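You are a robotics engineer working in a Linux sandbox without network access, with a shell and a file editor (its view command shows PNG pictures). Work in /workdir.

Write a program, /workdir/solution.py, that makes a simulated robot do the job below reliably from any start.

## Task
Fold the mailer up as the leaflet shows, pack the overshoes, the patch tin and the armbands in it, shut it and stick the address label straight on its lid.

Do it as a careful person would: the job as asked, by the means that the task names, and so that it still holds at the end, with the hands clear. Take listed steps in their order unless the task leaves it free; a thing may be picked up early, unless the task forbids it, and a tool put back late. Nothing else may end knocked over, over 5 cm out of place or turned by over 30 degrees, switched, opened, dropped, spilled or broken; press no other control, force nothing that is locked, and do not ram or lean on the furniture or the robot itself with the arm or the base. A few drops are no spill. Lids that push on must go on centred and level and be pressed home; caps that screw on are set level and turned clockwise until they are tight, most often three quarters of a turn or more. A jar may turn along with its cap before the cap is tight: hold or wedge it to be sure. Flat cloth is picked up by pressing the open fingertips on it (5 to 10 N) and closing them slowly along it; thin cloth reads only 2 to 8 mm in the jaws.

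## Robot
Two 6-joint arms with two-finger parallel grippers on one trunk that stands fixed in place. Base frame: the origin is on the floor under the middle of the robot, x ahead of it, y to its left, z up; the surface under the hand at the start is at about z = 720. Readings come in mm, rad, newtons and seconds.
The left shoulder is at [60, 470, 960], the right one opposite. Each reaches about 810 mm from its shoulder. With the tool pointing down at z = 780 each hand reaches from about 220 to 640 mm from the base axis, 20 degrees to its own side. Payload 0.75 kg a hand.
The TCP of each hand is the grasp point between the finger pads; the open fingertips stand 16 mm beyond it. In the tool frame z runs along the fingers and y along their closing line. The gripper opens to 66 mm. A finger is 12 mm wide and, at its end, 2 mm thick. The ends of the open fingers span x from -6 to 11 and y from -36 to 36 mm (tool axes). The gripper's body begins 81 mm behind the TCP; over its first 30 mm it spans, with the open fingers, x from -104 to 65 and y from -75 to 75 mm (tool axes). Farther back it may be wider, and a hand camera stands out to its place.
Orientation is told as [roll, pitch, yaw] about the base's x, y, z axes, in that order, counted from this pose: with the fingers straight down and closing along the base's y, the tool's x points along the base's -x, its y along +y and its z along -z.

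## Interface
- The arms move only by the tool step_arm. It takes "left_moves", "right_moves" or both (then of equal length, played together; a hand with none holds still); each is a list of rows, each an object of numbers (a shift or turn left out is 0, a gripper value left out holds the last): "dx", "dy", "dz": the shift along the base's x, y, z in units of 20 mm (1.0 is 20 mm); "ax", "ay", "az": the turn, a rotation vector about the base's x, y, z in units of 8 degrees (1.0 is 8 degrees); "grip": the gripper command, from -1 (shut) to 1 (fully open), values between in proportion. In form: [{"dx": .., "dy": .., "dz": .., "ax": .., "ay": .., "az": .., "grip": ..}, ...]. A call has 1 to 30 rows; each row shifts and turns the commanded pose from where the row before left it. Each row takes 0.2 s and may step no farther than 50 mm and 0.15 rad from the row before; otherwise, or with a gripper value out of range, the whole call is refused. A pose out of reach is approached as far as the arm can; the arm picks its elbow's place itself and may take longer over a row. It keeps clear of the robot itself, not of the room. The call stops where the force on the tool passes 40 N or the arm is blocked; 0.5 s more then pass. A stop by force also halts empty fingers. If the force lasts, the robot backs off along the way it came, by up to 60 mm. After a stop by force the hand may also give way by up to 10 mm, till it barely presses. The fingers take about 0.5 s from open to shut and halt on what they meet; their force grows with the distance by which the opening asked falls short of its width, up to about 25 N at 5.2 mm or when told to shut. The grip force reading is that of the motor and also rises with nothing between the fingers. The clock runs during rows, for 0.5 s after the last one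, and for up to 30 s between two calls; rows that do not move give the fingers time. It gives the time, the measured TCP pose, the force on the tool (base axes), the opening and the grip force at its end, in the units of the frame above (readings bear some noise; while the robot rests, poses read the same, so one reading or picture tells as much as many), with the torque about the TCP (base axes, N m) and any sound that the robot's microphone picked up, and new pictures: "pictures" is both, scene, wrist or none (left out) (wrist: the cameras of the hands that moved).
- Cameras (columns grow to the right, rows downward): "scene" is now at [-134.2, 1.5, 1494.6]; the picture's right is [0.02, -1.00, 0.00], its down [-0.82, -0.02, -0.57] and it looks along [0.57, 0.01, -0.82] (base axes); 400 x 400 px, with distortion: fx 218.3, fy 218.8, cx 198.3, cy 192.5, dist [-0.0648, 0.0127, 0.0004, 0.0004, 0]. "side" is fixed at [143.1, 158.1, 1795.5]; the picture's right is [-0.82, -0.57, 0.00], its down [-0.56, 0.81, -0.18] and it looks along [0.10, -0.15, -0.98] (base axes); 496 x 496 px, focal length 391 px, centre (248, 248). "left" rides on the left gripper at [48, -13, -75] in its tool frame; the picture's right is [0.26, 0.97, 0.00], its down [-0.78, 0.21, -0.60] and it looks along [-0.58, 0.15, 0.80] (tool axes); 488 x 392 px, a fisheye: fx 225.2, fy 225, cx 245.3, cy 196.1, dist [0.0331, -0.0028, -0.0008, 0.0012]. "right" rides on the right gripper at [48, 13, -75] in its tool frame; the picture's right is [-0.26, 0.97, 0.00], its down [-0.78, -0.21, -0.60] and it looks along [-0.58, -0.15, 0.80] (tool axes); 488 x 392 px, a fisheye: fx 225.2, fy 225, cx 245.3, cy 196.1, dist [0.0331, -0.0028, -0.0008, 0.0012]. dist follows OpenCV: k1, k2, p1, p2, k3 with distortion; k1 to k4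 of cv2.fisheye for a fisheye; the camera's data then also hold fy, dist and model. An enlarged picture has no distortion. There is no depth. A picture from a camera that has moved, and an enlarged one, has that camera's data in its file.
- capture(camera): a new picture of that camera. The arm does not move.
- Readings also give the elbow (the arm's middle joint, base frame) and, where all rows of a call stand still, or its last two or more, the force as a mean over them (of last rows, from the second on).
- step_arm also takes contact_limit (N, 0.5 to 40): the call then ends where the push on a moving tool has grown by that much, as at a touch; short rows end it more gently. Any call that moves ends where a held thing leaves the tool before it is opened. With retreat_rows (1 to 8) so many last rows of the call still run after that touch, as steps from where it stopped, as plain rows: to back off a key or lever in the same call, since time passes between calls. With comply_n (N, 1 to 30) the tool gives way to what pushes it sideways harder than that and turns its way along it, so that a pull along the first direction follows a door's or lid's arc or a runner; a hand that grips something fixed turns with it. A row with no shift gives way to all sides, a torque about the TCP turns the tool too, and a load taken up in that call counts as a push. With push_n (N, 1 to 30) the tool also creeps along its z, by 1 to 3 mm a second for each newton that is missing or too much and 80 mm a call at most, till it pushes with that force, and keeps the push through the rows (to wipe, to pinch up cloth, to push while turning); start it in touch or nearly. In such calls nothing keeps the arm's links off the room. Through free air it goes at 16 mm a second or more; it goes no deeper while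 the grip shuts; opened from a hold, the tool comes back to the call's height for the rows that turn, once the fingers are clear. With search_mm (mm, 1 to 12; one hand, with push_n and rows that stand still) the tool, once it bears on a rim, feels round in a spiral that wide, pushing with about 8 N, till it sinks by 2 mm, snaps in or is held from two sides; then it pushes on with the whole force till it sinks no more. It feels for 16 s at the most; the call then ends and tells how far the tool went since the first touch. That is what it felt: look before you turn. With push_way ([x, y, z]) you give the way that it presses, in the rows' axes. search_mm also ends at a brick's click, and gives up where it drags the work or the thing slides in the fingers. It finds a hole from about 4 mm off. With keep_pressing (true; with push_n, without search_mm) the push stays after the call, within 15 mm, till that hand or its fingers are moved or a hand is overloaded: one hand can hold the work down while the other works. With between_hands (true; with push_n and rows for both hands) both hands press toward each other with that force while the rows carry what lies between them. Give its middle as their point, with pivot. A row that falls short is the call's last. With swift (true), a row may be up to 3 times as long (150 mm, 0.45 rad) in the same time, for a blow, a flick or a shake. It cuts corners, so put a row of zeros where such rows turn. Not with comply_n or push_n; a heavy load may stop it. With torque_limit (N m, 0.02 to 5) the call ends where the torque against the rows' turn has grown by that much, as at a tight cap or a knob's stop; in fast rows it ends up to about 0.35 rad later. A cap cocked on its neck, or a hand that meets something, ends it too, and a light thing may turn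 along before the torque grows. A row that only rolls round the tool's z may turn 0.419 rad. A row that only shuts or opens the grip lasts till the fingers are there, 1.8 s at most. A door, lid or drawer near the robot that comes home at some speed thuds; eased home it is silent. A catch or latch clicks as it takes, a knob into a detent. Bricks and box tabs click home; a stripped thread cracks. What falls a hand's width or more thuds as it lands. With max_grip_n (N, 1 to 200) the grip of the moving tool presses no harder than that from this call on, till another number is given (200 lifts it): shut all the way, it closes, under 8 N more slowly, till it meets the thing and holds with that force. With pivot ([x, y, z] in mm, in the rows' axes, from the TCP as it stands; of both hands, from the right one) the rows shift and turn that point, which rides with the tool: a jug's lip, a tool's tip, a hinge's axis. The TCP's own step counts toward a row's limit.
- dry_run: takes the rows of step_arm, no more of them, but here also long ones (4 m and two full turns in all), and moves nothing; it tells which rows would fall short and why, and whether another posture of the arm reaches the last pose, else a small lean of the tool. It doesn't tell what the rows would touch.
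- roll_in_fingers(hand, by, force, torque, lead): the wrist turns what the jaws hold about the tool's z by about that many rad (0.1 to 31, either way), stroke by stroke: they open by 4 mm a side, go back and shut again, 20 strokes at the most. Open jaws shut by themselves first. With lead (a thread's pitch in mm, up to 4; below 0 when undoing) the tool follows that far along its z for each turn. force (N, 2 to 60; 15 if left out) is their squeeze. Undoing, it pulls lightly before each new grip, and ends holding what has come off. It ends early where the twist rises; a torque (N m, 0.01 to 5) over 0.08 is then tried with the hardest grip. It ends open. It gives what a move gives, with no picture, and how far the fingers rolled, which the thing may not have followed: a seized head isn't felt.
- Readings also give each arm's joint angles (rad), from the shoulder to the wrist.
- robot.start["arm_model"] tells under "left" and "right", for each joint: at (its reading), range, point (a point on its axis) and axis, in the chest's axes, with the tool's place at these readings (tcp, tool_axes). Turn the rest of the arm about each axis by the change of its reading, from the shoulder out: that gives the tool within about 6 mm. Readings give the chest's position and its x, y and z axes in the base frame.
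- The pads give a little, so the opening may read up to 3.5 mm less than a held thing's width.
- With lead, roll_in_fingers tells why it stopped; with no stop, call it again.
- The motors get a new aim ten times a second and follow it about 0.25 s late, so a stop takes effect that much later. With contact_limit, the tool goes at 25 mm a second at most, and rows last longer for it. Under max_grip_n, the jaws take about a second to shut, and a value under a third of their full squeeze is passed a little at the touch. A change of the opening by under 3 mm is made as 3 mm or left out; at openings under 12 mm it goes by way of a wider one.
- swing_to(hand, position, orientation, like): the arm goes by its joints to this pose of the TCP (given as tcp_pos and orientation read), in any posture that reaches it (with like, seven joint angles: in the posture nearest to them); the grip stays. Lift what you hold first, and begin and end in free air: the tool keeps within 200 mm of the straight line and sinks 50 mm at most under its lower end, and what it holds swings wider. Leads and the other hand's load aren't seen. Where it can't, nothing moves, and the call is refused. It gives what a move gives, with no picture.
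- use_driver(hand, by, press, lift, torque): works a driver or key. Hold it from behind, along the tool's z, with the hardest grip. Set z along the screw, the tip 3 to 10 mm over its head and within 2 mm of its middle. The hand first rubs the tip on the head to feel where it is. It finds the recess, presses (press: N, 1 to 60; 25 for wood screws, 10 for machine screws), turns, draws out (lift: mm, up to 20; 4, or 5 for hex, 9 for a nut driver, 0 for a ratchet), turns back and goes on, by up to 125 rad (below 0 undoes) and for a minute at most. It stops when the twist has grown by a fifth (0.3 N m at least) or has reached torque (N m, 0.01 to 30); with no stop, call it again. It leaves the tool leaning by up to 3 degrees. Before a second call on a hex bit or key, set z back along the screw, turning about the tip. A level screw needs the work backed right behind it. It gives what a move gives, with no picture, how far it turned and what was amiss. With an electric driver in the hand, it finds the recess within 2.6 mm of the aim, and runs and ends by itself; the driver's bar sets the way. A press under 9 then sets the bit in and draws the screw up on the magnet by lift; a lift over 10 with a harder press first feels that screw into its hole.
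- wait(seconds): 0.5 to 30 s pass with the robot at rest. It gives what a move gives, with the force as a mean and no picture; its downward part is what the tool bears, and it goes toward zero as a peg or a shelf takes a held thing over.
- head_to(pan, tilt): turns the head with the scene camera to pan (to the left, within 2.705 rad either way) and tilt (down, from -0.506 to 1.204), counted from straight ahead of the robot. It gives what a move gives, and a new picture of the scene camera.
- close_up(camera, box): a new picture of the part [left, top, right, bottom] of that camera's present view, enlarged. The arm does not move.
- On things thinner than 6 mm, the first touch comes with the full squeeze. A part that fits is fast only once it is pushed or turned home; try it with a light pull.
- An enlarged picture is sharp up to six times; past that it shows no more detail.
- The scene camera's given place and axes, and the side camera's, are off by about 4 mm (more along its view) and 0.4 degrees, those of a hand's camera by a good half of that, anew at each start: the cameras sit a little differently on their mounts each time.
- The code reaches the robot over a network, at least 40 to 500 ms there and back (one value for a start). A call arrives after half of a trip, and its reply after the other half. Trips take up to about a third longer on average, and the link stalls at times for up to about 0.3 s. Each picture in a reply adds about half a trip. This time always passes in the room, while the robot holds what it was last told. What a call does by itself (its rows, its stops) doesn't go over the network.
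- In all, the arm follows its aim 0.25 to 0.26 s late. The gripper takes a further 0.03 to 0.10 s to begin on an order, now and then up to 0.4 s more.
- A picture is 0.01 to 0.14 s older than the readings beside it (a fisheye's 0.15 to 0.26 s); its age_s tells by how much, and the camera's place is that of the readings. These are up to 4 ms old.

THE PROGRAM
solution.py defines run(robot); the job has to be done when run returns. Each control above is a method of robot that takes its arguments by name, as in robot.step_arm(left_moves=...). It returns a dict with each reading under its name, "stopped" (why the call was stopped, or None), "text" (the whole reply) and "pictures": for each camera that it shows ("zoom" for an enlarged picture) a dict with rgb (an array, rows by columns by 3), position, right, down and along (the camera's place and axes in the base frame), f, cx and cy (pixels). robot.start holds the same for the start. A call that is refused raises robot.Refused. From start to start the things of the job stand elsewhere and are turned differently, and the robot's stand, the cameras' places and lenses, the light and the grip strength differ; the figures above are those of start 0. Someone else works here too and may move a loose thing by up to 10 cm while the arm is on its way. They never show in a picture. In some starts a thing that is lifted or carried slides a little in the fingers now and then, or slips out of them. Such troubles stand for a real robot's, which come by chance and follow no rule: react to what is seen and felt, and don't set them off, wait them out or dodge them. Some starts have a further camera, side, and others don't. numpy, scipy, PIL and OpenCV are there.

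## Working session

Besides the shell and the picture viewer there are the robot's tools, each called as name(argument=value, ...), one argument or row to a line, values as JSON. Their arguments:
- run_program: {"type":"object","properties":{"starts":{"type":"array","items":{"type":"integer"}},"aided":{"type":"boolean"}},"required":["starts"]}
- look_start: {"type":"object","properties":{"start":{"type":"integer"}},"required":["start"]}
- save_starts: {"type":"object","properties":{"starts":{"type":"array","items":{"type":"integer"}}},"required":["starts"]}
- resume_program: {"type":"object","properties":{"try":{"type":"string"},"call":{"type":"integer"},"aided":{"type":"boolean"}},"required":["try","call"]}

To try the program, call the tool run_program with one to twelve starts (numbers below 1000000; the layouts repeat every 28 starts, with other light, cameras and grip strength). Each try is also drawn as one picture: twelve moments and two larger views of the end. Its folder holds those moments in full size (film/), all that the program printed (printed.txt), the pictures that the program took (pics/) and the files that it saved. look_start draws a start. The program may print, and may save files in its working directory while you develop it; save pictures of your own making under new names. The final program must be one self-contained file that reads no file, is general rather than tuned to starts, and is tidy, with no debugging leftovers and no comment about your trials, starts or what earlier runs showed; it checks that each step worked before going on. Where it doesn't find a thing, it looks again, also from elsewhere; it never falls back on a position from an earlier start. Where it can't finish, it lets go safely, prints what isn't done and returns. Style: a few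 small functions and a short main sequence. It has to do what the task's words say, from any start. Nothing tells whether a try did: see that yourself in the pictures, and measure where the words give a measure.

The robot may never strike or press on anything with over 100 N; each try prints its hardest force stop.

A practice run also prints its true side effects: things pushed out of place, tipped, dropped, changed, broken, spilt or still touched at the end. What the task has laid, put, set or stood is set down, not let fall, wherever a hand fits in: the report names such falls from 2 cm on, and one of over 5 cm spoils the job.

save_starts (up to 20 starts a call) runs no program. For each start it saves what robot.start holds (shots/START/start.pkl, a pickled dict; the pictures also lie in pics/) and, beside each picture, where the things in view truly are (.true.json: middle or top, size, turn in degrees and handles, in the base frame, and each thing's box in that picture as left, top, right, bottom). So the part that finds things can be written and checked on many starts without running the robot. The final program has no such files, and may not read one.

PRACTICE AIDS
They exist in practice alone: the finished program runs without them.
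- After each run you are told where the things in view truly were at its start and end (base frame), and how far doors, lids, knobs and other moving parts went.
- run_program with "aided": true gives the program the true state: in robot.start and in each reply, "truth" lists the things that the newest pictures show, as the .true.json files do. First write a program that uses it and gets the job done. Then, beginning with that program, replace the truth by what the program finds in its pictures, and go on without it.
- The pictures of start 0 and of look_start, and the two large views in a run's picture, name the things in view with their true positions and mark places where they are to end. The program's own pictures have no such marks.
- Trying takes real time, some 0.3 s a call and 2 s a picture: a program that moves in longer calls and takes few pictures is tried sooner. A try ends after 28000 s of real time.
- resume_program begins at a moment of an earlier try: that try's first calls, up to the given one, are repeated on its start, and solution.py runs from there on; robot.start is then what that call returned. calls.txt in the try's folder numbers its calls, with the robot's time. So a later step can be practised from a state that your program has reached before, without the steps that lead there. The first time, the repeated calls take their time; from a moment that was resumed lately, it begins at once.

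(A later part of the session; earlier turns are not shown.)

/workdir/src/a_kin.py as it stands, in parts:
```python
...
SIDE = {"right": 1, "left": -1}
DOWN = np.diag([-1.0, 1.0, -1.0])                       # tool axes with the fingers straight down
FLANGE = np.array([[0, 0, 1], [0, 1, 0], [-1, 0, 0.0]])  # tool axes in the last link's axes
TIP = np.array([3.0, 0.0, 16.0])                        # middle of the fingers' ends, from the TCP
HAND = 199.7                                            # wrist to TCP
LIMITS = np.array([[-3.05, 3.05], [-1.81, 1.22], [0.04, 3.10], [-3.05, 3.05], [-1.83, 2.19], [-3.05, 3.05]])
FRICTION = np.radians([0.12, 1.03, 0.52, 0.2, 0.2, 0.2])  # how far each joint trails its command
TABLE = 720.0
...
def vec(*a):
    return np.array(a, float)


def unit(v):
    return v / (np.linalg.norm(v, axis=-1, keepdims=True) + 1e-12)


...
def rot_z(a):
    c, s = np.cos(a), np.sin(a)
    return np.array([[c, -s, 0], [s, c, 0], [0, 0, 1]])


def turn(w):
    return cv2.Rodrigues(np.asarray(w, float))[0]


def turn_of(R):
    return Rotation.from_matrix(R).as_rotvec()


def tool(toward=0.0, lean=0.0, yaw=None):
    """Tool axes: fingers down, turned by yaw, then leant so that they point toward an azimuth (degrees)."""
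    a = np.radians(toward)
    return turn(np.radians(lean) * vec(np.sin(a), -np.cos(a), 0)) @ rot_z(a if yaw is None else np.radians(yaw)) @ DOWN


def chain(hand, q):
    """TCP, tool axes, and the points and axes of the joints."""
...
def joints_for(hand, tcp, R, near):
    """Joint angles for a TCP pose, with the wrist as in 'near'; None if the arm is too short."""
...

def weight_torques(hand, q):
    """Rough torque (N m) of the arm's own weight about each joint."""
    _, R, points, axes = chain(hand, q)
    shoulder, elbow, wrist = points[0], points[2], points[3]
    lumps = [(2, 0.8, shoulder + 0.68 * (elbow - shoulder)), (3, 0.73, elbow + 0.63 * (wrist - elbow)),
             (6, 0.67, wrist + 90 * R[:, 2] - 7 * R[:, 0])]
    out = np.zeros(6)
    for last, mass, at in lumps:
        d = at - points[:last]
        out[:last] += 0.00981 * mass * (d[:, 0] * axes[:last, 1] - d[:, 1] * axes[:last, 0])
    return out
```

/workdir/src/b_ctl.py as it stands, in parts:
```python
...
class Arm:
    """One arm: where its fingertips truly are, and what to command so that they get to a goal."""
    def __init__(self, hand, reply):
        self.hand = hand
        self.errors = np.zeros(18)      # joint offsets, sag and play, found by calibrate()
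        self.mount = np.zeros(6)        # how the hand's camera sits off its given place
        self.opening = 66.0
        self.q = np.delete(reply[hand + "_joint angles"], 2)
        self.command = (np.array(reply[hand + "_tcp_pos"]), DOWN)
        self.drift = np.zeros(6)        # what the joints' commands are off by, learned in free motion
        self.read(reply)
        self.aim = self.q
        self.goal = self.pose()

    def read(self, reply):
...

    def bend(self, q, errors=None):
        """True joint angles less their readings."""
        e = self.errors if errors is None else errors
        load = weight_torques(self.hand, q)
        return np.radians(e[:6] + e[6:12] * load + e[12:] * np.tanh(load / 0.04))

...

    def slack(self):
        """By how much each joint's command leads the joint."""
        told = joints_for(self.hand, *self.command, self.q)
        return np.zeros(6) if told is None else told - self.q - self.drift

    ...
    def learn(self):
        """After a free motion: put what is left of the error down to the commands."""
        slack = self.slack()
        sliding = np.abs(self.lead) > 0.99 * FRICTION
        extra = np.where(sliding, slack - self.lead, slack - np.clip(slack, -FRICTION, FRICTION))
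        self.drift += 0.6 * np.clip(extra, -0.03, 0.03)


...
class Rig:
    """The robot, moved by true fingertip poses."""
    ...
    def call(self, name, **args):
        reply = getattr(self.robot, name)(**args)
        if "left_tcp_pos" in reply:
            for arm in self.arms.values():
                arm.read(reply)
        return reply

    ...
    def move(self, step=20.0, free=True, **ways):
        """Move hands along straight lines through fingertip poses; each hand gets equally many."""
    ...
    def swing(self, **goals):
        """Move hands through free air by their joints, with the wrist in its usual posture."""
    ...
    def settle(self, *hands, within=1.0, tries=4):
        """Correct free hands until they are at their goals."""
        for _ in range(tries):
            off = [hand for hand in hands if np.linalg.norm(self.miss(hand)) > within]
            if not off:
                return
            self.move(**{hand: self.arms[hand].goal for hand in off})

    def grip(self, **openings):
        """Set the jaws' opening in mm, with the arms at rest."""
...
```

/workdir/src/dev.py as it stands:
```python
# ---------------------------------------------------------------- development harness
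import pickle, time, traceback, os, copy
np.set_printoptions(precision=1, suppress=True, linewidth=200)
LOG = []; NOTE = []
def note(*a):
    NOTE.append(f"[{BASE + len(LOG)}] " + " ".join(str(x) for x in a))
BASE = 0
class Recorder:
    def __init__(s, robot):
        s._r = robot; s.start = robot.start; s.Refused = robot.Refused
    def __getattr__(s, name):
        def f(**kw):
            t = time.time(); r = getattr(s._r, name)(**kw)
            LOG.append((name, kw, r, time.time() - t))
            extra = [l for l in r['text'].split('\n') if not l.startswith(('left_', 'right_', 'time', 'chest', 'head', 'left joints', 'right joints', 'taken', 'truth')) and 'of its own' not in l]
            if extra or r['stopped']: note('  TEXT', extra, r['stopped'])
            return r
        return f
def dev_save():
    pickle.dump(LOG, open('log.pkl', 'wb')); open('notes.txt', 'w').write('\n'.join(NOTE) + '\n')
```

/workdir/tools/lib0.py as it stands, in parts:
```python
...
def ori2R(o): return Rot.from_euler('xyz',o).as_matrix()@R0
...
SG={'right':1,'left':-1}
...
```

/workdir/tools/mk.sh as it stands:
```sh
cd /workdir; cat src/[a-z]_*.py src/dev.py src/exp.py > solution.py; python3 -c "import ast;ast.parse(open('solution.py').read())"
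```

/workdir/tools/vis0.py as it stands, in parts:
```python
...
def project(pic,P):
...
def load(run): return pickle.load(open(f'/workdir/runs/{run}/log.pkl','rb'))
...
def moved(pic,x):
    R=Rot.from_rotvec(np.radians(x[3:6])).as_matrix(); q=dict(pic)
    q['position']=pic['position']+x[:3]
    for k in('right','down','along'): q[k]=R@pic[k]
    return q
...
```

View /tmp/a.png

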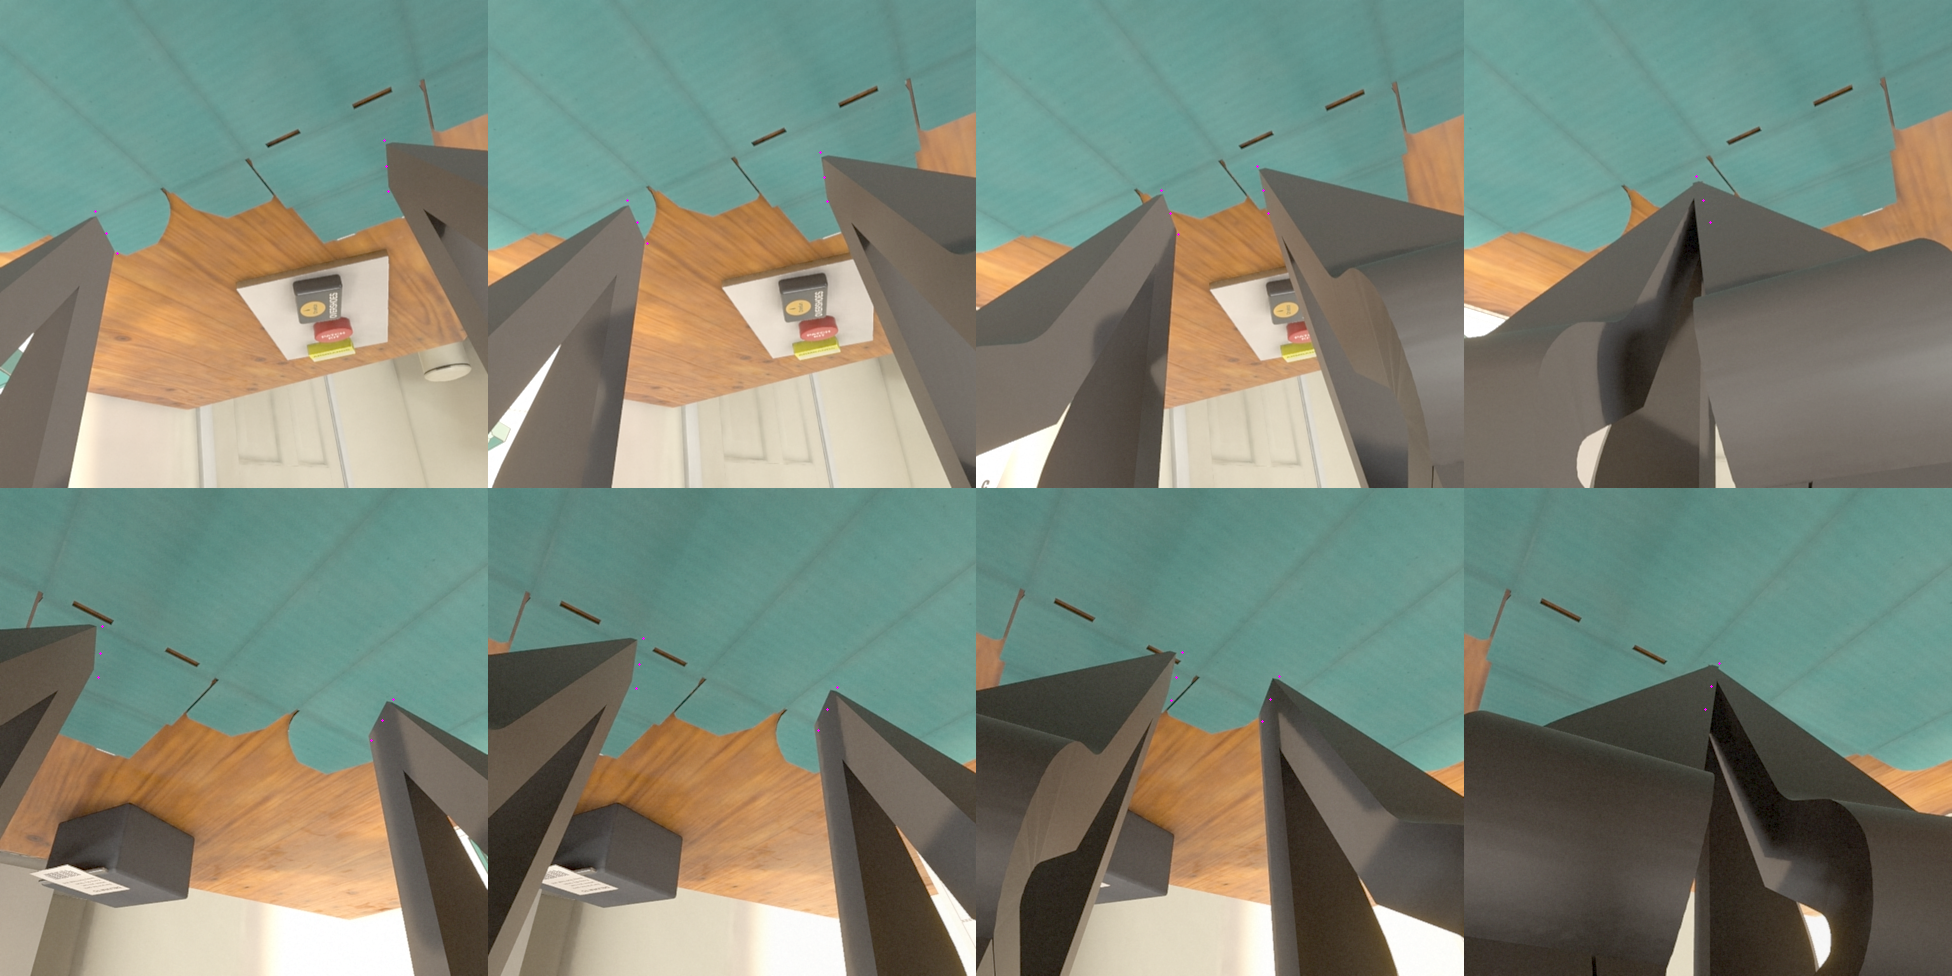

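```bash
cd /workdir; cat > /tmp/t.py <<'E'
import sys; sys.path.insert(0,'tools')
from vis0 import *
from lib0 import *
np.set_printoptions(precision=2)
def toolcam(pic,last,h):
    Rt=ori2R(last[h+'_orientation']); p=np.array(last[h+'_tcp_pos']); c=dict(pic)
    c['position']=np.array([48.2,12.7*SG[h],-75.1])
    for k in('right','down','along'): c[k]=Rt.T@pic[k]
    return c
data=[];ci=0
for run in ('007_start9','007_start14'):
    L=load(run)
    for i,(n,kw,r,t) in enumerate(L):
        if n=='wait': last=r
        if n=='close_up':
            h=kw['camera']
            if last[h+'_opening']>5:
                data.append((ci,toolcam(r['pictures']['zoom'],last,h),last[h+'_opening']/2))
                data.append((ci,toolcam(L[i-1][2]['pictures'][h],last,h),last[h+'_opening']/2))
            else: ci+=1
for s in range(40):
    st=pickle.load(open(f'shots/{s}/start.pkl','rb'))
    for h in SG: data.append((ci,toolcam(st['pictures'][h],st,h),33)); ci+=1
def model(f,o):
    A=np.array([f[0],f[1],16]); A0=np.array([f[0],0,16]); B=np.array([f[2],0,16])
    lines=[(A,A+np.array([f[3],f[4],-1])*40,[.1,.25,.4,.55,.7,.85,1],[1,1,0]),(A0,B,[.25,.4,.55,.7,.85],[0,-1,1]),(B,B+np.array([f[5],f[6],-1])*50,[.08,.2,.35,.5,.65,.8,1],[-1,-1,0])]
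    P=[];T=[];N=[]
    for s in(1,-1):
        for a,b,ts,n in lines:
            for t in ts: P.append((a+t*(b-a)+[0,o,0])*[1,s,1]); T.append((b-a)*[1,s,1]); N.append(np.array(n)*[1,s,1])
    return np.array(P),np.array(T)/40,np.array(N)*0.5
f=np.array([8.3,1.5,-2.8,0.3,0.4,-0.33,0.03]); M=np.zeros((ci,6))
def meas(c,pic,P,T,N,rg):
    g=cv2.GaussianBlur(pic['rgb'].astype(np.float32),(0,0),0.7); g=np.sqrt(g)
    q=project(c,P); t=project(c,P+T)-q; n=np.c_[t[:,1],-t[:,0]]; n/=np.linalg.norm(n,axis=1)[:,None]
    n*=np.sign(((project(c,P+N)-q)*n).sum(1))[:,None]
    s=np.arange(-rg,rg+.01,0.25); S=q[:,None]+s[None,:,None]*n[:,None]
    F=lambda o: np.stack([map_coordinates(g[...,k],[S[...,1]+o*n[:,None,1],S[...,0]+o*n[:,None,0]],order=1,mode='nearest') for k in range(3)],-1)
    a,b=F(-1)**2,F(1)**2
    sc=np.linalg.norm(b-a,axis=-1)*(F(-2.5).max(-1)<10)*(b.max(-1)>a.max(-1))
    k=sc.argmax(1); ok=(sc.max(1)>12)&(q>3).all(1)&(q[:,0]<484)
    wt=np.maximum(sc-0.6*sc.max(1)[:,None],0)*(np.abs(s-s[k][:,None])<2)
    return q+((wt*s).sum(1)/(wt.sum(1)+1e-9))[:,None]*n,n,ok
from scipy.sparse import lil_matrix
for rg in(16,8,4,3):
    obs=[meas(moved(p,M[c]),p,*model(f,o),rg) for c,p,o in data]
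    def res(x):
        f=x[:7]; M=x[7:].reshape(-1,6); out=[]
        for (c,p,o),(tg,n,ok) in zip(data,obs): out.append(((project(moved(p,M[c]),model(f,o)[0])-tg)*n).sum(1)*ok/0.4)
        return np.r_[np.ravel(out),(M/[2.5,2.5,2.5,.25,.25,.25]).ravel()*0.5]
    S=lil_matrix((len(data)*38+ci*6,7+ci*6))
    for k,(c,_,_) in enumerate(data): S[k*38:k*38+38,:7]=1; S[k*38:k*38+38,7+6*c:13+6*c]=1
    for k in range(ci*6): S[len(data)*38+k,7+k]=1
    o=least_squares(res,np.r_[f,M.ravel()],jac_sparsity=S,loss='soft_l1',f_scale=1,max_nfev=25,x_scale='jac'); f=o.x[:7]; M=o.x[7:].reshape(-1,6)
    print(f.round(3).tolist(),np.median(np.abs(o.fun[:len(data)*38]))*0.4)
print(M[:4]); print(M[[4+18,4+19,4+28,4+29,4+10,4+11]]); print(M[4::2].mean(0),M[5::2].mean(0),M[4:].std(0))
print(np.median(o.fun[:len(data)*38].reshape(-1,38),0)*0.4)
E
time python3 /tmp/t.py
```

```text
[8.485, 3.705, -0.953, 0.204, 0.424, -0.361, 0.097] 0.14870469056267113
[8.468, 2.727, -1.165, 0.207, 0.414, -0.364, 0.102] 0.09087659821826898
[8.562, 2.47, -1.153, 0.204, 0.421, -0.359, 0.099] 0.08494242164756237
[8.671, 2.493, -1.042, 0.204, 0.42, -0.358, 0.098] 0.0854603223994251
[[ 4.78  1.22 -1.81 -0.03  0.16  0.19]
 [-2.61  1.64  1.2  -0.05  0.08 -0.13]
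 [ 0.92 -0.26 -0.05 -0.39  0.12 -0.18]
 [-0.21  0.57 -0.5  -0.12  0.45 -0.6 ]]
[[ 4.7   0.98 -1.43 -0.17 -0.11  0.09]
 [-2.61  1.6   1.68 -0.12 -0.1  -0.15]
 [ 0.75  0.32  0.33 -0.28  0.03  0.01]
 [ 0.05  0.87 -0.17 -0.06  0.16 -0.47]
 [ 0.47 -1.12 -2.79  0.08 -0.12  0.09]
 [ 2.86  1.33 -4.34 -0.24  0.   -0.15]]
[ 0.08  0.44 -0.9  -0.03 -0.04  0.01] [-0.16  0.44  0.34 -0.14  0.   -0.12] [1.69 1.51 2.1  0.17 0.15 0.17]
[ 0.03 -0.02 -0.05 -0.   -0.01  0.02  0.    0.02  0.01 -0.01 -0.04 -0.05 -0.02 -0.01 -0.01  0.01  0.   -0.    0.01  0.01 -0.01 -0.03 -0.02  0.   -0.01  0.    0.01  0.02  0.01 -0.01 -0.01  0.04  0.03
  0.04  0.    0.   -0.    0.  ]
real	0m39.398s
user	0m39.074s
sys	0m0.328s
```

```bash
cd /workdir
python3 - <<'E'
import re
s=open('/workdir/src/a_kin.py').read()
s=s.replace("TIP = np.array([3.0, 0.0, 16.0])","TIP = np.array([3.8, 0.0, 16.0])").replace("np.radians([0.12, 1.03, 0.52, 0.2, 0.2, 0.2])","np.radians([0.18, 1.08, 0.56, 0.25, 0.25, 0.2])")
s=s[:s.index("def weight_torques")]
open('/workdir/src/a_kin.py','w').write(s)
s=open('/workdir/src/b_ctl.py').read()
s=s.replace("""        self.errors = np.zeros(18)      # joint offsets, sag and play, found by calibrate()
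        self.mount = np.zeros(6)        # how the hand's camera sits off its given place
""","""        self.set_errors(np.zeros(18))
""")
s=s.replace("""(np.array(reply[hand + "_tcp_pos"]), DOWN)""","""(reply[hand + "_tcp_pos"] + vec(0, 0, 4), DOWN)""")
a=s.index("    def bend("); b=s.index("    def slack(")
s=s[:a]+'''    def set_errors(self, errors):
        """Joint offsets, shift and turn of the arm's foot, shift and turn of its camera (mm, degrees)."""
        self.offsets, self.mount = np.radians(errors[:6]), errors[12:]
        self.foot_turn = turn(np.radians(errors[9:12]))
        foot = vec(60, -470 * SIDE[self.hand], 960)
        self.foot_shift = errors[6:9] + foot - self.foot_turn @ foot

    def pose(self, q=None):
        """True place of the fingertips and true tool axes."""
        tcp, R = chain(self.hand, (self.q if q is None else q) + self.offsets)[:2]
        return self.foot_turn @ (tcp + R @ TIP) + self.foot_shift, self.foot_turn @ R

    def solve(self, p, R, near):
        """Joint readings at which the fingertips truly have this pose; None if out of reach."""
        back = self.foot_turn.T
        q = joints_for(self.hand, back @ (p - R @ TIP - self.foot_shift), back @ R, near + self.offsets)
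        if q is None:
            return None
        q = q - self.offsets
        return q if np.all((q > LIMITS[:, 0] + 0.02) & (q < LIMITS[:, 1] - 0.02)) else None

'''+s[b:]
s=s.replace("self.drift += 0.6 *","self.drift += 0.8 *")
open('/workdir/src/b_ctl.py','w').write(s)
E
cat > src/c_vis.py <<'E'
# ---------------------------------------------------------------- cameras and edges

AXES = ("right", "down", "along")


def project(pic, points):
    """Pixel positions of points."""
    d = np.asarray(points, float) - pic["position"]
    x, y, z = (d @ pic[k] for k in AXES)
    k = pic.get("dist")
    if pic.get("model") == "fisheye":
        r = np.hypot(x, y) + 1e-9
        t = np.arctan2(r, z)
        s = t * (1 + t**2 * (k[0] + t**2 * (k[1] + t**2 * (k[2] + t**2 * k[3])))) / r
    else:
        z = np.maximum(z, 1e-3)
        r2 = np.minimum((x * x + y * y) / (z * z), 3.0)
        s = (1.0 if k is None else 1 + r2 * (k[0] + r2 * k[1])) / z
    return np.stack([pic["cx"] + pic["f"] * s * x, pic["cy"] + pic.get("fy", pic["f"]) * s * y], -1)


def nudged(pic, by):
    """The same picture with its camera shifted (mm) and turned (degrees)."""
    R = turn(np.radians(by[3:6]))
    return {**pic, "position": pic["position"] + by[:3], **{k: R @ pic[k] for k in AXES}}


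def carried(pic, pose):
    """A picture whose camera is given in the frame 'pose', with the camera in the outer frame."""
    return {**pic, "position": pose[0] + pose[1] @ pic["position"], **{k: pose[1] @ pic[k] for k in AXES}}


def inverse(pose):
    return -pose[1].T @ pose[0], pose[1].T


def sample(image, at):
    """Image values at pixel positions; NaN outside."""
    if image.ndim == 3:
        return np.stack([sample(image[..., k], at) for k in range(image.shape[2])], -1)
    return map_coordinates(image, [at[..., 1], at[..., 0]], order=1, cval=np.nan)


def smooth(pic):
    if "smooth" not in pic:
        pic["smooth"] = cv2.GaussianBlur(pic["rgb"].astype(np.float32), (0, 0), 0.7)
    return pic["smooth"]


def tealness(rgb):
    """About 0.25 on the card, near 0 on grey and black things, about -0.35 on wood."""
    return (rgb[..., 1] - rgb[..., 0]) / (rgb[..., 1] + rgb[..., 0] + 12)


def seek_edges(pic, points, along, outward, reach, score):
    """Search across model edges for the best step in the picture: its place, the direction searched, and success."""
    at = project(pic, points)
    t = project(pic, points + along) - at
    n = unit(np.c_[t[:, 1], -t[:, 0]])
    n *= np.where(((project(pic, points + outward) - at) * n).sum(1) < 0, -1, 1)[:, None]
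    s = np.arange(-reach - 3, reach + 3.1, 0.5)
    strip = sample(smooth(pic), at[:, None] + s[:, None] * n[:, None])
    s = s[6:-6]
    step = np.nan_to_num(score(strip[:, :-12], strip[:, 4:-8], strip[:, 8:-4], strip[:, 12:]))
    step *= 1 - 0.4 * np.abs(s) / reach
    best = step.max(1)
    weight = np.maximum(step - 0.6 * best[:, None], 0) * (np.abs(s - s[step.argmax(1), None]) < 2)
    return at + ((weight @ s) / (weight.sum(1) + 1e-9))[:, None] * n, n, best > 1


def card_to_wood(deep, inner, outer, far):
    return (tealness(inner) - tealness(outer)) / 0.1 * (tealness(deep) > 0.08) * (tealness(far) < -0.12)


def dark_to_light(deep, inner, outer, far):
    return np.linalg.norm(outer - inner, axis=-1) / 10 * (deep.max(-1) < 100) * (outer.max(-1) > inner.max(-1))


def fit_edges(views, guess, spread, reaches, score):
    """Fit parameters to edges. views(x) lists (picture, points, along, outward); spread is the guess's uncertainty.

    Gives the parameters, the square root of their information, and the count of edge points that agree."""
    x = guess = np.array(guess, float)
    for reach in reaches:
        found = [seek_edges(*view, reach, score) for view in views(x)]

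        def misfit(x):
            off = [((project(view[0], view[1][ok]) - at[ok]) * n[ok]).sum(1) for view, (at, n, ok) in zip(views(x), found)]
            return np.concatenate(off)

        for _ in range(3):
            off = misfit(x)
            slope = np.stack([(misfit(x + 0.01 * e) - off) / 0.01 for e in np.eye(len(x))], 1)
            weight = 1 / np.sqrt(1 + (off / max(0.5, reach / 5)) ** 2)
            A = np.vstack([slope * weight[:, None], np.diag(1 / np.asarray(spread, float))])
            x = x - np.linalg.lstsq(A, np.r_[off * weight, (x - guess) / spread], rcond=None)[0]
    return x, np.linalg.qr(slope * weight[:, None], mode="r"), int((np.abs(misfit(x)) < 1).sum())


def top_view(pic, xs, ys, z):
    """The picture as seen from above on a level plane, indexed [x, y]."""
    x, y = np.meshgrid(xs, ys, indexing="ij")
    return sample(smooth(pic), project(pic, np.stack([x, y, np.full_like(x, z)], -1)))


def scene_zoom(rig, point, half):
    """An enlarged picture of the head's camera around a point, with its calibrated pose."""
    whole = rig.scene
    u, v = project(whole, point)
    size = whole["rgb"].shape[0]
    w = np.clip(whole["f"] * half / ((point - whole["position"]) @ whole["along"]), size / 12, size / 2)
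    u, v = np.clip([u, v], w, size - w)
    box = [int(round(k)) for k in (u - w, v - w, u + w, v + w)]
    return nudged(rig.call("close_up", camera="scene", box=box)["pictures"]["zoom"], rig.scene_error)


def hand_picture(rig, hand):
    """A picture of a hand's camera, with the camera given from the fingertips in tool axes."""
    reply = rig.call("wait", seconds=0.5)
    pic = rig.call("capture", camera=hand)["pictures"][hand]
    R = Rotation.from_euler("xyz", reply[hand + "_orientation"]).as_matrix() @ DOWN
    return carried(pic, inverse((reply[hand + "_tcp_pos"] + R @ TIP, R)))


def hand_look(rig, hand):
    """A picture of a hand's camera, with its calibrated pose."""
    arm = rig.arms[hand]
    pic = nudged(hand_picture(rig, hand), arm.mount)
    return carried(pic, arm.pose())


# ---------------------------------------------------------------- the flat blank, and calibration on it

SHEET = 722.0   # height at which the flat card's edges show
HALF_CUT = [(0, -106), (5.2, -107.1), (9.1, -111.1), (11.2, -116.7), (90, -116.7), (92, -114.5), (114.7, -113),
            (139.3, -98.6), (139.3, -61.1), (135.5, -57), (156.7, -55.4), (156.8, -51.2), (223.4, -48), (223.5, -39),
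            (226.4, -36.5), (226.4, -20), (223.5, -17), (223.5, 17), (226.4, 20), (226.4, 36.5), (223.5, 39),
            (223.4, 48), (156.8, 51.2), (156.7, 55.4), (135.5, 57), (139.3, 61.1), (139.3, 98.8), (114.8, 113),
            (91.7, 114.7), (90.5, 120.6), (99.4, 124.3), (108, 130), (118.2, 139.8), (127.6, 151.5), (135.6, 164),
            (135.5, 195.5), (82.8, 214.7), (82.6, 221.6), (77.2, 222), (77.1, 256.7), (75.6, 263.9), (71.7, 270.1),
            (64, 276), (55.8, 277.8)]
CUT = np.array(HALF_CUT + [(-u, v) for u, v in HALF_CUT[:0:-1]], float)
SLOTS = [np.array([(84.1, 17.1), (84.1, 39.5), (88.8, 39.5), (88.8, 17.1)]) * [a, b] for a in (1, -1) for b in (1, -1)]


def place_of(x, y, yaw, z=TABLE):
    """Frame of the mailer: u to its right, v toward the lid, w up from the table; yaw in degrees."""
    return vec(x, y, z), rot_z(np.radians(yaw))


def rim(polygon, step=4.0, hole=False):
    """Points along a flat polygon's sides, with the sides' directions and outward normals."""
    after = np.roll(polygon, -1, 0)
    sense = np.sign((polygon[:, 0] * after[:, 1] - after[:, 0] * polygon[:, 1]).sum()) * (-1 if hole else 1)
    rows = []
    for a, b in zip(polygon, after):
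        n, t = int(np.linalg.norm(b - a) / step), unit(b - a)
        rows += [[(*(a + (k + 0.5) / n * (b - a)), 0), (*t, 0), (t[1] * sense, -t[0] * sense, 0)] for k in range(n)]
    return np.array(rows).transpose(1, 0, 2)


def put(edges, pose):
    return edges[0] @ pose[1].T + pose[0], edges[1] @ pose[1].T, edges[2] @ pose[1].T


BLANK_EDGES = np.concatenate([rim(CUT)] + [rim(slot, hole=True) for slot in SLOTS], 1)


def finger_edges(gap):
    """The three straight outlines of each finger that its camera sees, from the fingertips."""
    lines = [((4.87, 2.5, 0), (8.2, 16.8, -40), (1, 1, 0)), ((4.87, 0, 0), (-9.7, 0, 0), (0, -1, 1)),
             ((-4.84, 0, 0), (-17.9, 4.9, -50), (-1, -1, 0))]
    rows = [np.array([vec(*a) + t * vec(*d) + [0, gap / 2, 0], unit(vec(*d)), unit(vec(*n))]) * [1, s, 1]
            for s in (1, -1) for a, d, n in lines for t in np.linspace(0.15, 0.9, 7)]
    return np.array(rows).transpose(1, 0, 2)


def search_blank(pic):
    """Rough place of the flat blank in a picture, and how well it fits."""
    xs, ys = np.arange(-100.0, 900, 5), np.arange(-700.0, 700, 5)
    teal = np.nan_to_num(tealness(top_view(pic, xs, ys, SHEET)))
    votes = ((teal > 0.08) * 1.0 - (teal < -0.12)).astype(np.float32)
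    best = (-np.inf,)
    for yaw in range(-180, 180, 3):
        shape = np.zeros((129, 129), np.uint8)
        corners = CUT @ rot_z(np.radians(yaw))[:2, :2].T / 5 + 64
        cv2.fillPoly(shape, [np.round(corners[:, ::-1] * 16).astype(np.int32)], 1, shift=4)
        pattern = 2.0 * shape - cv2.dilate(shape, np.ones((7, 7), np.uint8))
        match = cv2.matchTemplate(votes, pattern.astype(np.float32), cv2.TM_CCORR) / np.abs(pattern).sum()
        i, j = np.unravel_index(match.argmax(), match.shape)
        best = max(best, (match[i, j], xs[i + 64], ys[j + 64], yaw))
    return vec(*best[1:]), best[0]


def fit_blank(pics, guess, reaches=(10, 5, 3)):
    def views(x):
        return [(pic, *put(BLANK_EDGES, place_of(*x, SHEET))) for pic in pics]
    x, _, count = fit_edges(views, guess, [20, 20, 8], reaches, card_to_wood)
    return x, count


def camera_on_blank(pics, blank, spread, reaches):
    """Pose of a camera in the blank's frame, from its pictures of the blank, and that pose's weight."""
    pics = [carried(pic, inverse(place_of(*blank, SHEET))) for pic in pics]
    x, weight, count = fit_edges(lambda x: [(nudged(pic, x), *BLANK_EDGES) for pic in pics], np.zeros(6), spread,
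                                 reaches, card_to_wood)
    return (nudged(pics[0], x), weight) if count > 70 else None


def camera_misfit(pic, blank, seen):
    pic = carried(pic, inverse(place_of(*blank, SHEET)))
    axes, seen_axes = (np.stack([p[k] for k in AXES], 1) for p in (pic, seen[0]))
    off = np.r_[pic["position"] - seen[0]["position"], np.degrees(turn_of(axes @ seen_axes.T))]
    noise = np.diag([0.3, 0.3, 0.3, 0.1, 0.1, 0.1]) ** 2 + np.linalg.inv(seen[1].T @ seen[1] + 1e-6 * np.eye(6))
    return np.linalg.solve(np.linalg.cholesky(noise), off)


def solve_errors(rig, blank, scene_pics, shots):
    """One fit of the blank's place and of the errors of both arms and all cameras. shots: (hand, q, gap, picture)."""
    scene = camera_on_blank(scene_pics, blank, [8, 8, 8, 0.8, 0.8, 0.8], (6, 3, 3))
    seen, mounts = [], {}
    for hand, arm in rig.arms.items():
        own = [(q, gap, pic) for h, q, gap, pic in shots if h == hand]
        mounts[hand] = fit_edges(lambda x: [(nudged(pic, x), *finger_edges(gap)) for _, gap, pic in own], np.zeros(6),
                                 [4, 4, 4, 0.3, 0.3, 0.3], (14, 6, 3), dark_to_light)[:2]
        for q, _, pic in own:
            fit = camera_on_blank([carried(nudged(pic, mounts[hand][0]), arm.pose(q))], blank, [15, 15, 15, 5, 5, 5],
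                                  (40, 25, 12, 6, 3, 3))
            if fit:
                seen.append((hand, q, pic, fit))
    if scene is None or any(sum(s[0] == hand for s in seen) < 4 for hand in SIDE):
        return None
    spread = np.r_[[30, 30, 10], [4, 4, 4, 0.4, 0.4, 0.4], ([1.5, 1, 1, 4, 3, 3] + [4] * 3 + [0.5] * 3 + [3] * 3 + [0.3] * 3) * 2]
    start = np.r_[blank, np.zeros(42)]

    def misfit(x):
        out = [(x - start) / spread, camera_misfit(nudged(scene_pics[0], x[3:9]), x[:3], scene)]
        for k, (hand, arm) in enumerate(rig.arms.items()):
            arm.set_errors(x[9 + 18 * k:27 + 18 * k])
            out.append(mounts[hand][1] @ (arm.mount - mounts[hand][0]) / 2)
        for hand, q, pic, fit in seen:
            arm = rig.arms[hand]
            out.append(camera_misfit(carried(nudged(pic, arm.mount), arm.pose(q)), x[:3], fit))
        return np.concatenate(out)

    x = least_squares(misfit, start, x_scale=spread, max_nfev=8).x
    x = least_squares(misfit, x, x_scale=spread, loss="soft_l1", f_scale=2, max_nfev=8).x
    left_over = np.sqrt(np.mean(misfit(x)[len(x):] ** 2))
    rig.scene_error = x[3:9]
    note("calibration", len(seen), round(left_over, 2), x[:9], "\n", x[9:27], "\n", x[27:])
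    return x[:3] if left_over < 3 else None


REST = {"left": (vec(270, 470, 960), tool()), "right": (vec(270, -470, 960), tool())}
# fingertips from the blank's middle (x, y to the hand's own side, z), and the tool's azimuth, lean and yaw
SURVEY = [((70, 170, 170), (0, 0, 0)), ((40, 130, 130), (110, 35, 60)), ((30, 90, 110), (70, 22, 110)),
          ((60, 150, 120), (120, 45, 140)), ((110, 130, 150), (10, 30, 40)), ((90, 100, 120), (60, 20, -30)),
          ((40, 170, 200), (60, 0, 70))]


def calibrate(rig):
    """Find the blank and take the arms' and cameras' errors from pictures of it."""
    rig.swing(**REST)
    rig.scene = rig.call("head_to", pan=0.0, tilt=1.0)["pictures"]["scene"]
    rig.scene_error = np.zeros(6)
    blank, match = search_blank(scene_zoom(rig, vec(380, 0, TABLE), 480))
    note("search", blank, match)
    at, R = place_of(*blank)
    blank, _ = fit_blank([scene_zoom(rig, at + R @ vec(0, 80, 0), 290)], blank)
    tiles = [scene_zoom(rig, at + R @ vec(u, v, 0), 150) for u, v in ((-120, 10), (120, 10), (0, 190))]
    shots = []
    for hand, s in SIDE.items():
        for (x, y, z), (toward, lean, yaw) in SURVEY:
            goal = vec(320 + x, 0.5 * blank[1] - s * y, TABLE + z), tool(s * toward, lean, s * yaw)
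            if rig.arms[hand].solve(*goal, vec(0, 0, 0, 0, 9, 0)) is not None:
                rig.swing(**{hand: goal})
                pic = hand_picture(rig, hand)
                shots.append((hand, rig.arms[hand].q, rig.arms[hand].gap, pic))
        rig.swing(**{hand: REST[hand]})
    blank = solve_errors(rig, blank, tiles, shots)
    for arm in rig.arms.values():
        arm.goal = arm.pose()
    return blank


E
cat >> src/dev.py <<'E'
def checkpoint(rig, name):
    r = rig.robot; rig.robot = None
    pickle.dump((BASE + len(LOG), rig.__dict__ | {'arms': {h: a.__dict__ for h, a in rig.arms.items()}}), open(f'cp_{name}.pkl', 'wb')); rig.robot = r
    note('CHECKPOINT', name); print('cp', name, BASE + len(LOG))
def restore(robot, run, name):
    global BASE
    BASE, d = pickle.load(open(f'/workdir/runs/{run}/cp_{name}.pkl', 'rb'))
    rig = Rig.__new__(Rig); rig.__dict__.update(d); rig.robot = robot
    for h, a in d['arms'].items():
        arm = Arm.__new__(Arm); arm.__dict__.update(a); rig.arms[h] = arm
    return rig
def dbg(rig, point, half=130, cam='side', tag=''):
    """debug picture; also notes the truth"""
    if cam == 'side':
        pic = rig.side; u, v = project(pic, point); w = max(42, pic['f'] * half / ((point - pic['position']) @ pic['along']))
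        u, v = np.clip([u, v], w, 496 - w)
        r = rig.call('close_up', camera='side', box=[int(u - w), int(v - w), int(u + w), int(v + w)])
    else:
        scene_zoom(rig, point, half); r = LOG[-1][2]
    note(tag, truth_line(r))
    return r
def truth_line(r):
    T = r.get('truth') or []
    sh = lambda n: ''.join(w[0].upper() if w in ('left', 'right') else w[:2] for w in n.split()[1:])
    return ' '.join([f"{sh(t['name'])}={t['now']:.0f}" for t in T if 'now' in t and abs(t['now']) > 0.6] + [f"{t['name']}@{t['centre']},{t['yaw']},{t.get('tilt')}" for t in T if t['name'] == 'mailer'])
E
cat > src/exp.py <<'E'
def run(robot):
    robot=Recorder(robot); rig=Rig(robot)
    try:
        rig.side=robot.start['pictures'].get('side')
        t=time.process_time()
        rig.blank=calibrate(rig)
        note(rig.blank,time.process_time()-t)
        checkpoint(rig,'cal')
        at,R=place_of(*rig.blank)
        P=lambda *a: at+R@vec(*a)
        rig.grip(left=0,right=0)
        for h,s in SIDE.items():
          for Rt in (tool(s*60,0,s*90),tool(s*90,30,s*90)):
            rig.swing(**{h:(P(s*70,0,60),Rt)})
            rig.move(**{h:(P(s*70,0,8),Rt)}); rig.settle(h)
            for z in (5,3,1,-2,-6,-10,-15,-20,10):
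                rig.move(**{h:(P(s*70,0,z),Rt)},free=False); a=rig.arms[h]
                note(h,z,R.T@(a.pose()[0]-at),a.force,np.degrees(a.slack()))
                if z in (1,-20):
                    pic=hand_look(rig,h); x=fit_edges(lambda x:[(nudged(pic,x),*put(BLANK_EDGES,place_of(*rig.blank,SHEET)))],np.zeros(6),[5,5,5,2,2,2],(12,6,3),card_to_wood)
                    note('   cam',x[0],x[2],'tip',x[0][:3]+np.cross(np.radians(x[0][3:]),a.pose()[0]-pic['position']))
            rig.move(**{h:(P(s*70,0,60),Rt)})
          rig.swing(**{h:REST[h]})
    except Exception: traceback.print_exc()
    finally: dev_save()
E
sh tools/mk.sh
```

```text
(no output)
```

run_program(
  starts=[9],
  aided=true,
)

```text
start 9: the program ran to its end; ended at 119 s after 85 calls; force stops 1, the hardest at 40 N; side effects: mailer is still touched; picture: runs/008_start9/film.png
truly, at the start (base frame, mm): mailer middle [333.0, 29.0, 721.0], turned -91.0 degrees; overshoes middle [394.0, 490.0, 737.0], turned 93.0 degrees; mailer inside top [337.0, 29.0, 723.0], turned -91.0 degrees; patch tin middle [415.0, 392.0, 737.0], turned 9.0 degrees; armbands middle [418.0, 314.0, 737.0], turned 14.0 degrees; address label middle [368.0, -263.0, 795.0], turned -118.0 degrees; mailer front wall middle [247.0, 30.0, 721.0], turned to 0.0 degrees (shut 90.0, open 0.0); mailer right front ear middle [247.0, -83.0, 721.0], turned to -0.0 degrees (shut 90.0, open 0.0); small order board middle [408.0, 406.0, 724.0], turned 9.0 degrees; mailer right outer wall middle [331.0, -96.0, 721.0], turned to -0.0 degrees (shut 90.0, open 0.0); mailer back wall middle [418.0, 29.0, 721.0], turned to -0.0 degrees (shut 90.0, open 0.0); mailer left front ear middle [250.0, 144.0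, 721.0], turned to -0.0 degrees (shut 90.0, open 0.0); mailer left outer wall middle [334.0, 154.0, 721.0], turned to -0.0 degrees (shut 90.0, open 0.0); mailer right wall top middle [331.0, -130.0, 721.0], turned to 0.0 degrees (shut 90.0, open 0.0); mailer right back ear middle [416.0, -85.0, 721.0], turned to 0.0 degrees (shut 90.0, open 0.0); mailer left wall top middle [334.0, 189.0, 721.0], turned to 0.0 degrees (shut 90.0, open 0.0)
truly, at the end (base frame, mm): mailer middle [341.0, 39.0, 722.0], turned -91.0 degrees; overshoes middle [395.0, 494.0, 737.0], turned 93.0 degrees; mailer inside top [345.0, 39.0, 723.0], turned -91.0 degrees; patch tin middle [415.0, 396.0, 737.0], turned 9.0 degrees; armbands middle [418.0, 317.0, 737.0], turned 14.0 degrees; address label middle [368.0, -263.0, 795.0], turned -118.0 degrees; mailer right outer wall middle [339.0, -86.0, 722.0], turned to 0.1 degrees (shut 90.0, open 0.0); mailer right wall top middle [339.0, -121.0, 722.0], turned to -0.0 degrees (shut 90.0, open 0.0); mailer right front ear middle [255.0, -74.0, 722.0], turned to 0.0 degrees (shut 90.0, open 0.0); mailer right back ear middle [424.0, -75.0, 722.0], turned to 0.1 degrees (shut 90.0, open 0.0); mailer front wall middle [255.0, 40.0, 722.0], turned to 0.1 degrees (shut 90.0, open 0.0); mailer right inner wall middle [339.0, -155.0, 722.0], turned to -0.0 degrees (shut 90.0, open 0.0); mailer back wall middle [426.0, 38.0, 722.0], turned to -0.0 degrees (shut 90.0, open 0.0); mailer right lid wing middle [509.0, -68.0, 722.0], turned to 0.0 degrees (shut 90.0, open 0.0); mailer lid middle [510.0, 38.0, 722.0], turned to 0.0 degrees (shut 90.0, open 0.0); mailer left outer wall middle [342.0, 164.0, 722.0], turned to 0.0 degrees (shut 90.0, open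 0.0)
truly, parts that move: mailer front wall turns from 90 (shut) to 0 (open) degrees: 0 at the start, 0 to 0.1 on the way, 0.1 at the end; mailer right front ear turns from 90 (shut) to 0 (open) degrees: -0 at the start, -0 to -0 on the way, 0 at the end; mailer right outer wall turns from 90 (shut) to 0 (open) degrees: -0 at the start, -0 to 0.1 on the way, 0.1 at the end; mailer back wall turns from 90 (shut) to 0 (open) degrees: -0 at the start, -0 to -0 on the way, -0 at the end; mailer left front ear turns from 90 (shut) to 0 (open) degrees: -0 at the start, -0 to -0 on the way, -0 at the end; mailer left outer wall turns from 90 (shut) to 0 (open) degrees: -0 at the start, -0 to 0.2 on the way, 0 at the end; mailer right wall top turns from 90 (shut) to 0 (open) degrees: 0 at the start, 0 to 0 on the way, -0 at the end; mailer right back ear turns from 90 (shut) to 0 (open) degrees: 0 at the start, 0 to 0.1 on the way, 0.1 at the end
cp cal 51
Traceback (most recent call last):
  File "solution.py", line 608, in run
    rig.move(**{h:(P(s*70,0,z),Rt)},free=False); a=rig.arms[h]
    ~~~~~~~~^^^^^^^^^^^^^^^^^^^^^^^^^^^^^^^^^^^
  File "solution.py", line 222, in move
    reply = self.play(paths)
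  File "solution.py", line 203, in play
    raise Trouble("the arm was stopped: " + str(reply["stopped"] or "out of reach"))
<run_path>.Trouble: the arm was stopped: stopped in row 1 (right hand): the force on the tool passed its limit at 40 N (the readings are from after the stop); the commanded pose is now the measured one
```

```bash
cd /workdir; cat $(ls -d runs/* | tail -1)/notes.txt
```

```text
[3] search [330.  30. -90.] 0.8712146988771691
[51] calibration 14 0.43 [330.   31.3 -90.3   1.4  -3.5  -7.2   0.3  -0.1   0.2] 
 [ 2.2  0.1  0.2 -6.3 -1.2  0.2 -3.   6.9 -1.3 -0.4 -0.3  0.2  4.7  1.2 -1.3 -0.1 -0.2  0.1] 
 [ 0.6  0.1  0.3 -2.8  1.4  1.3  1.5 -2.1 -1.1  0.3 -0.4 -0.1 -2.4  1.7  1.3 -0.1 -0.1 -0.1]
[51] [330.   31.3 -90.3] 2.8659917669999997
[51] CHECKPOINT cal
[59] right 5 [66.9  0.3  8.1] [-4.9 -7.7  4.5] [-0.1  1.3 -0.3  0.  -0.3 -0.2]
[60] right 3 [70.9 -1.4  2.8] [3.1 4.5 4.3] [-0.2  1.2  0.2  0.2 -0.2 -0.2]
[61] right 1 [70.  -0.3  2.4] [-11.1 -15.    7.5] [-0.2  1.3 -0.7 -0.1 -0.3 -0.2]
[63]    cam [-1.4 -1.8 -0.2 -0.1 -0.1 -0. ] 156 tip [-1.3 -1.9 -0.3]
[64] right -2 [68.3  0.5  2.4] [ -7.4 -11.5  11. ] [-0.2  1.6 -0.5  0.3 -0.4  0.2]
[65] right -6 [67.5  1.2  2.3] [-10.8 -14.8  16.2] [-0.2  2.  -0.6  0.3 -0.5 -0.2]
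[66] right -10 [66.8  1.6  2.4] [ -9.2 -14.7  18.7] [-0.2  2.5 -0.6  0.2 -0.8 -0. ]
[67] right -15 [65.3  2.4  2.4] [-12.3 -17.4  24.6] [-0.2  3.1 -0.8 -0.  -0.8 -0.3]
[68] right -20 [64.7  2.8  2.2] [-14.5 -18.9  28.7] [-0.2  3.7 -0.8 -0.4 -1.3 -0.2]
[70]    cam [-4.  -6.6 -0.1 -0.1 -0.1  0.2] 156 tip [-4.1 -6.7 -0.1]
[71] right 10 [74.8 -2.5  2.6] [12.2 17.6 -9.6] [-0.2 -1.6 -0.1 -0.2  0.6  0.1]
[76] right 5 [70.2 -1.4  5.1] [ -7.6 -10.2   8.5] [ 0.   1.2 -0.7  0.6  0.4 -0.5]
[77] right 3 [69.5 -1.1  5. ] [-10.6 -10.   11.4] [-0.4  1.4 -0.7  0.8 -0.  -0.8]
[78] right 1 [68.9 -0.2  5. ] [-11.1 -11.2  13.4] [-0.3  1.6 -0.6  0.8 -0.5 -0.9]
[80]    cam [-2.5 -3.8 -0.3  0.  -0.1  0.4] 101 tip [-3.  -3.7 -0.2]
[81] right -2 [67.8  0.8  4.9] [-10.4 -11.8  16.1] [-0.2  1.9 -0.5  0.8 -0.6 -1. ]
[82] right -6 [65.5  2.4  4.9] [-12.4 -13.1  20.4] [-0.2  2.2 -0.2  1.1 -0.8 -1.4]
[83] right -10 [64.9  3.3  4.6] [ 1.5 -0.3 19.7] [-0.2  2.8  0.5  0.7 -0.4 -1. ]
[84] right -15 [63.6  4.   4.6] [-15.9 -19.7  29.3] [-0.2  3.4 -0.6  1.4 -0.7 -1.7]
[85]   TEXT ['stops so far: 1, the hardest at 40 N', 'stopped in row 1 (right hand): the force on the tool passed its limit at 40 N (the readings are from after the stop); the commanded pose is now the measured one'] stopped in row 1 (right hand): the force on the tool passed its limit at 40 N (the readings are from after the stop); the commanded pose is now the measured one
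```

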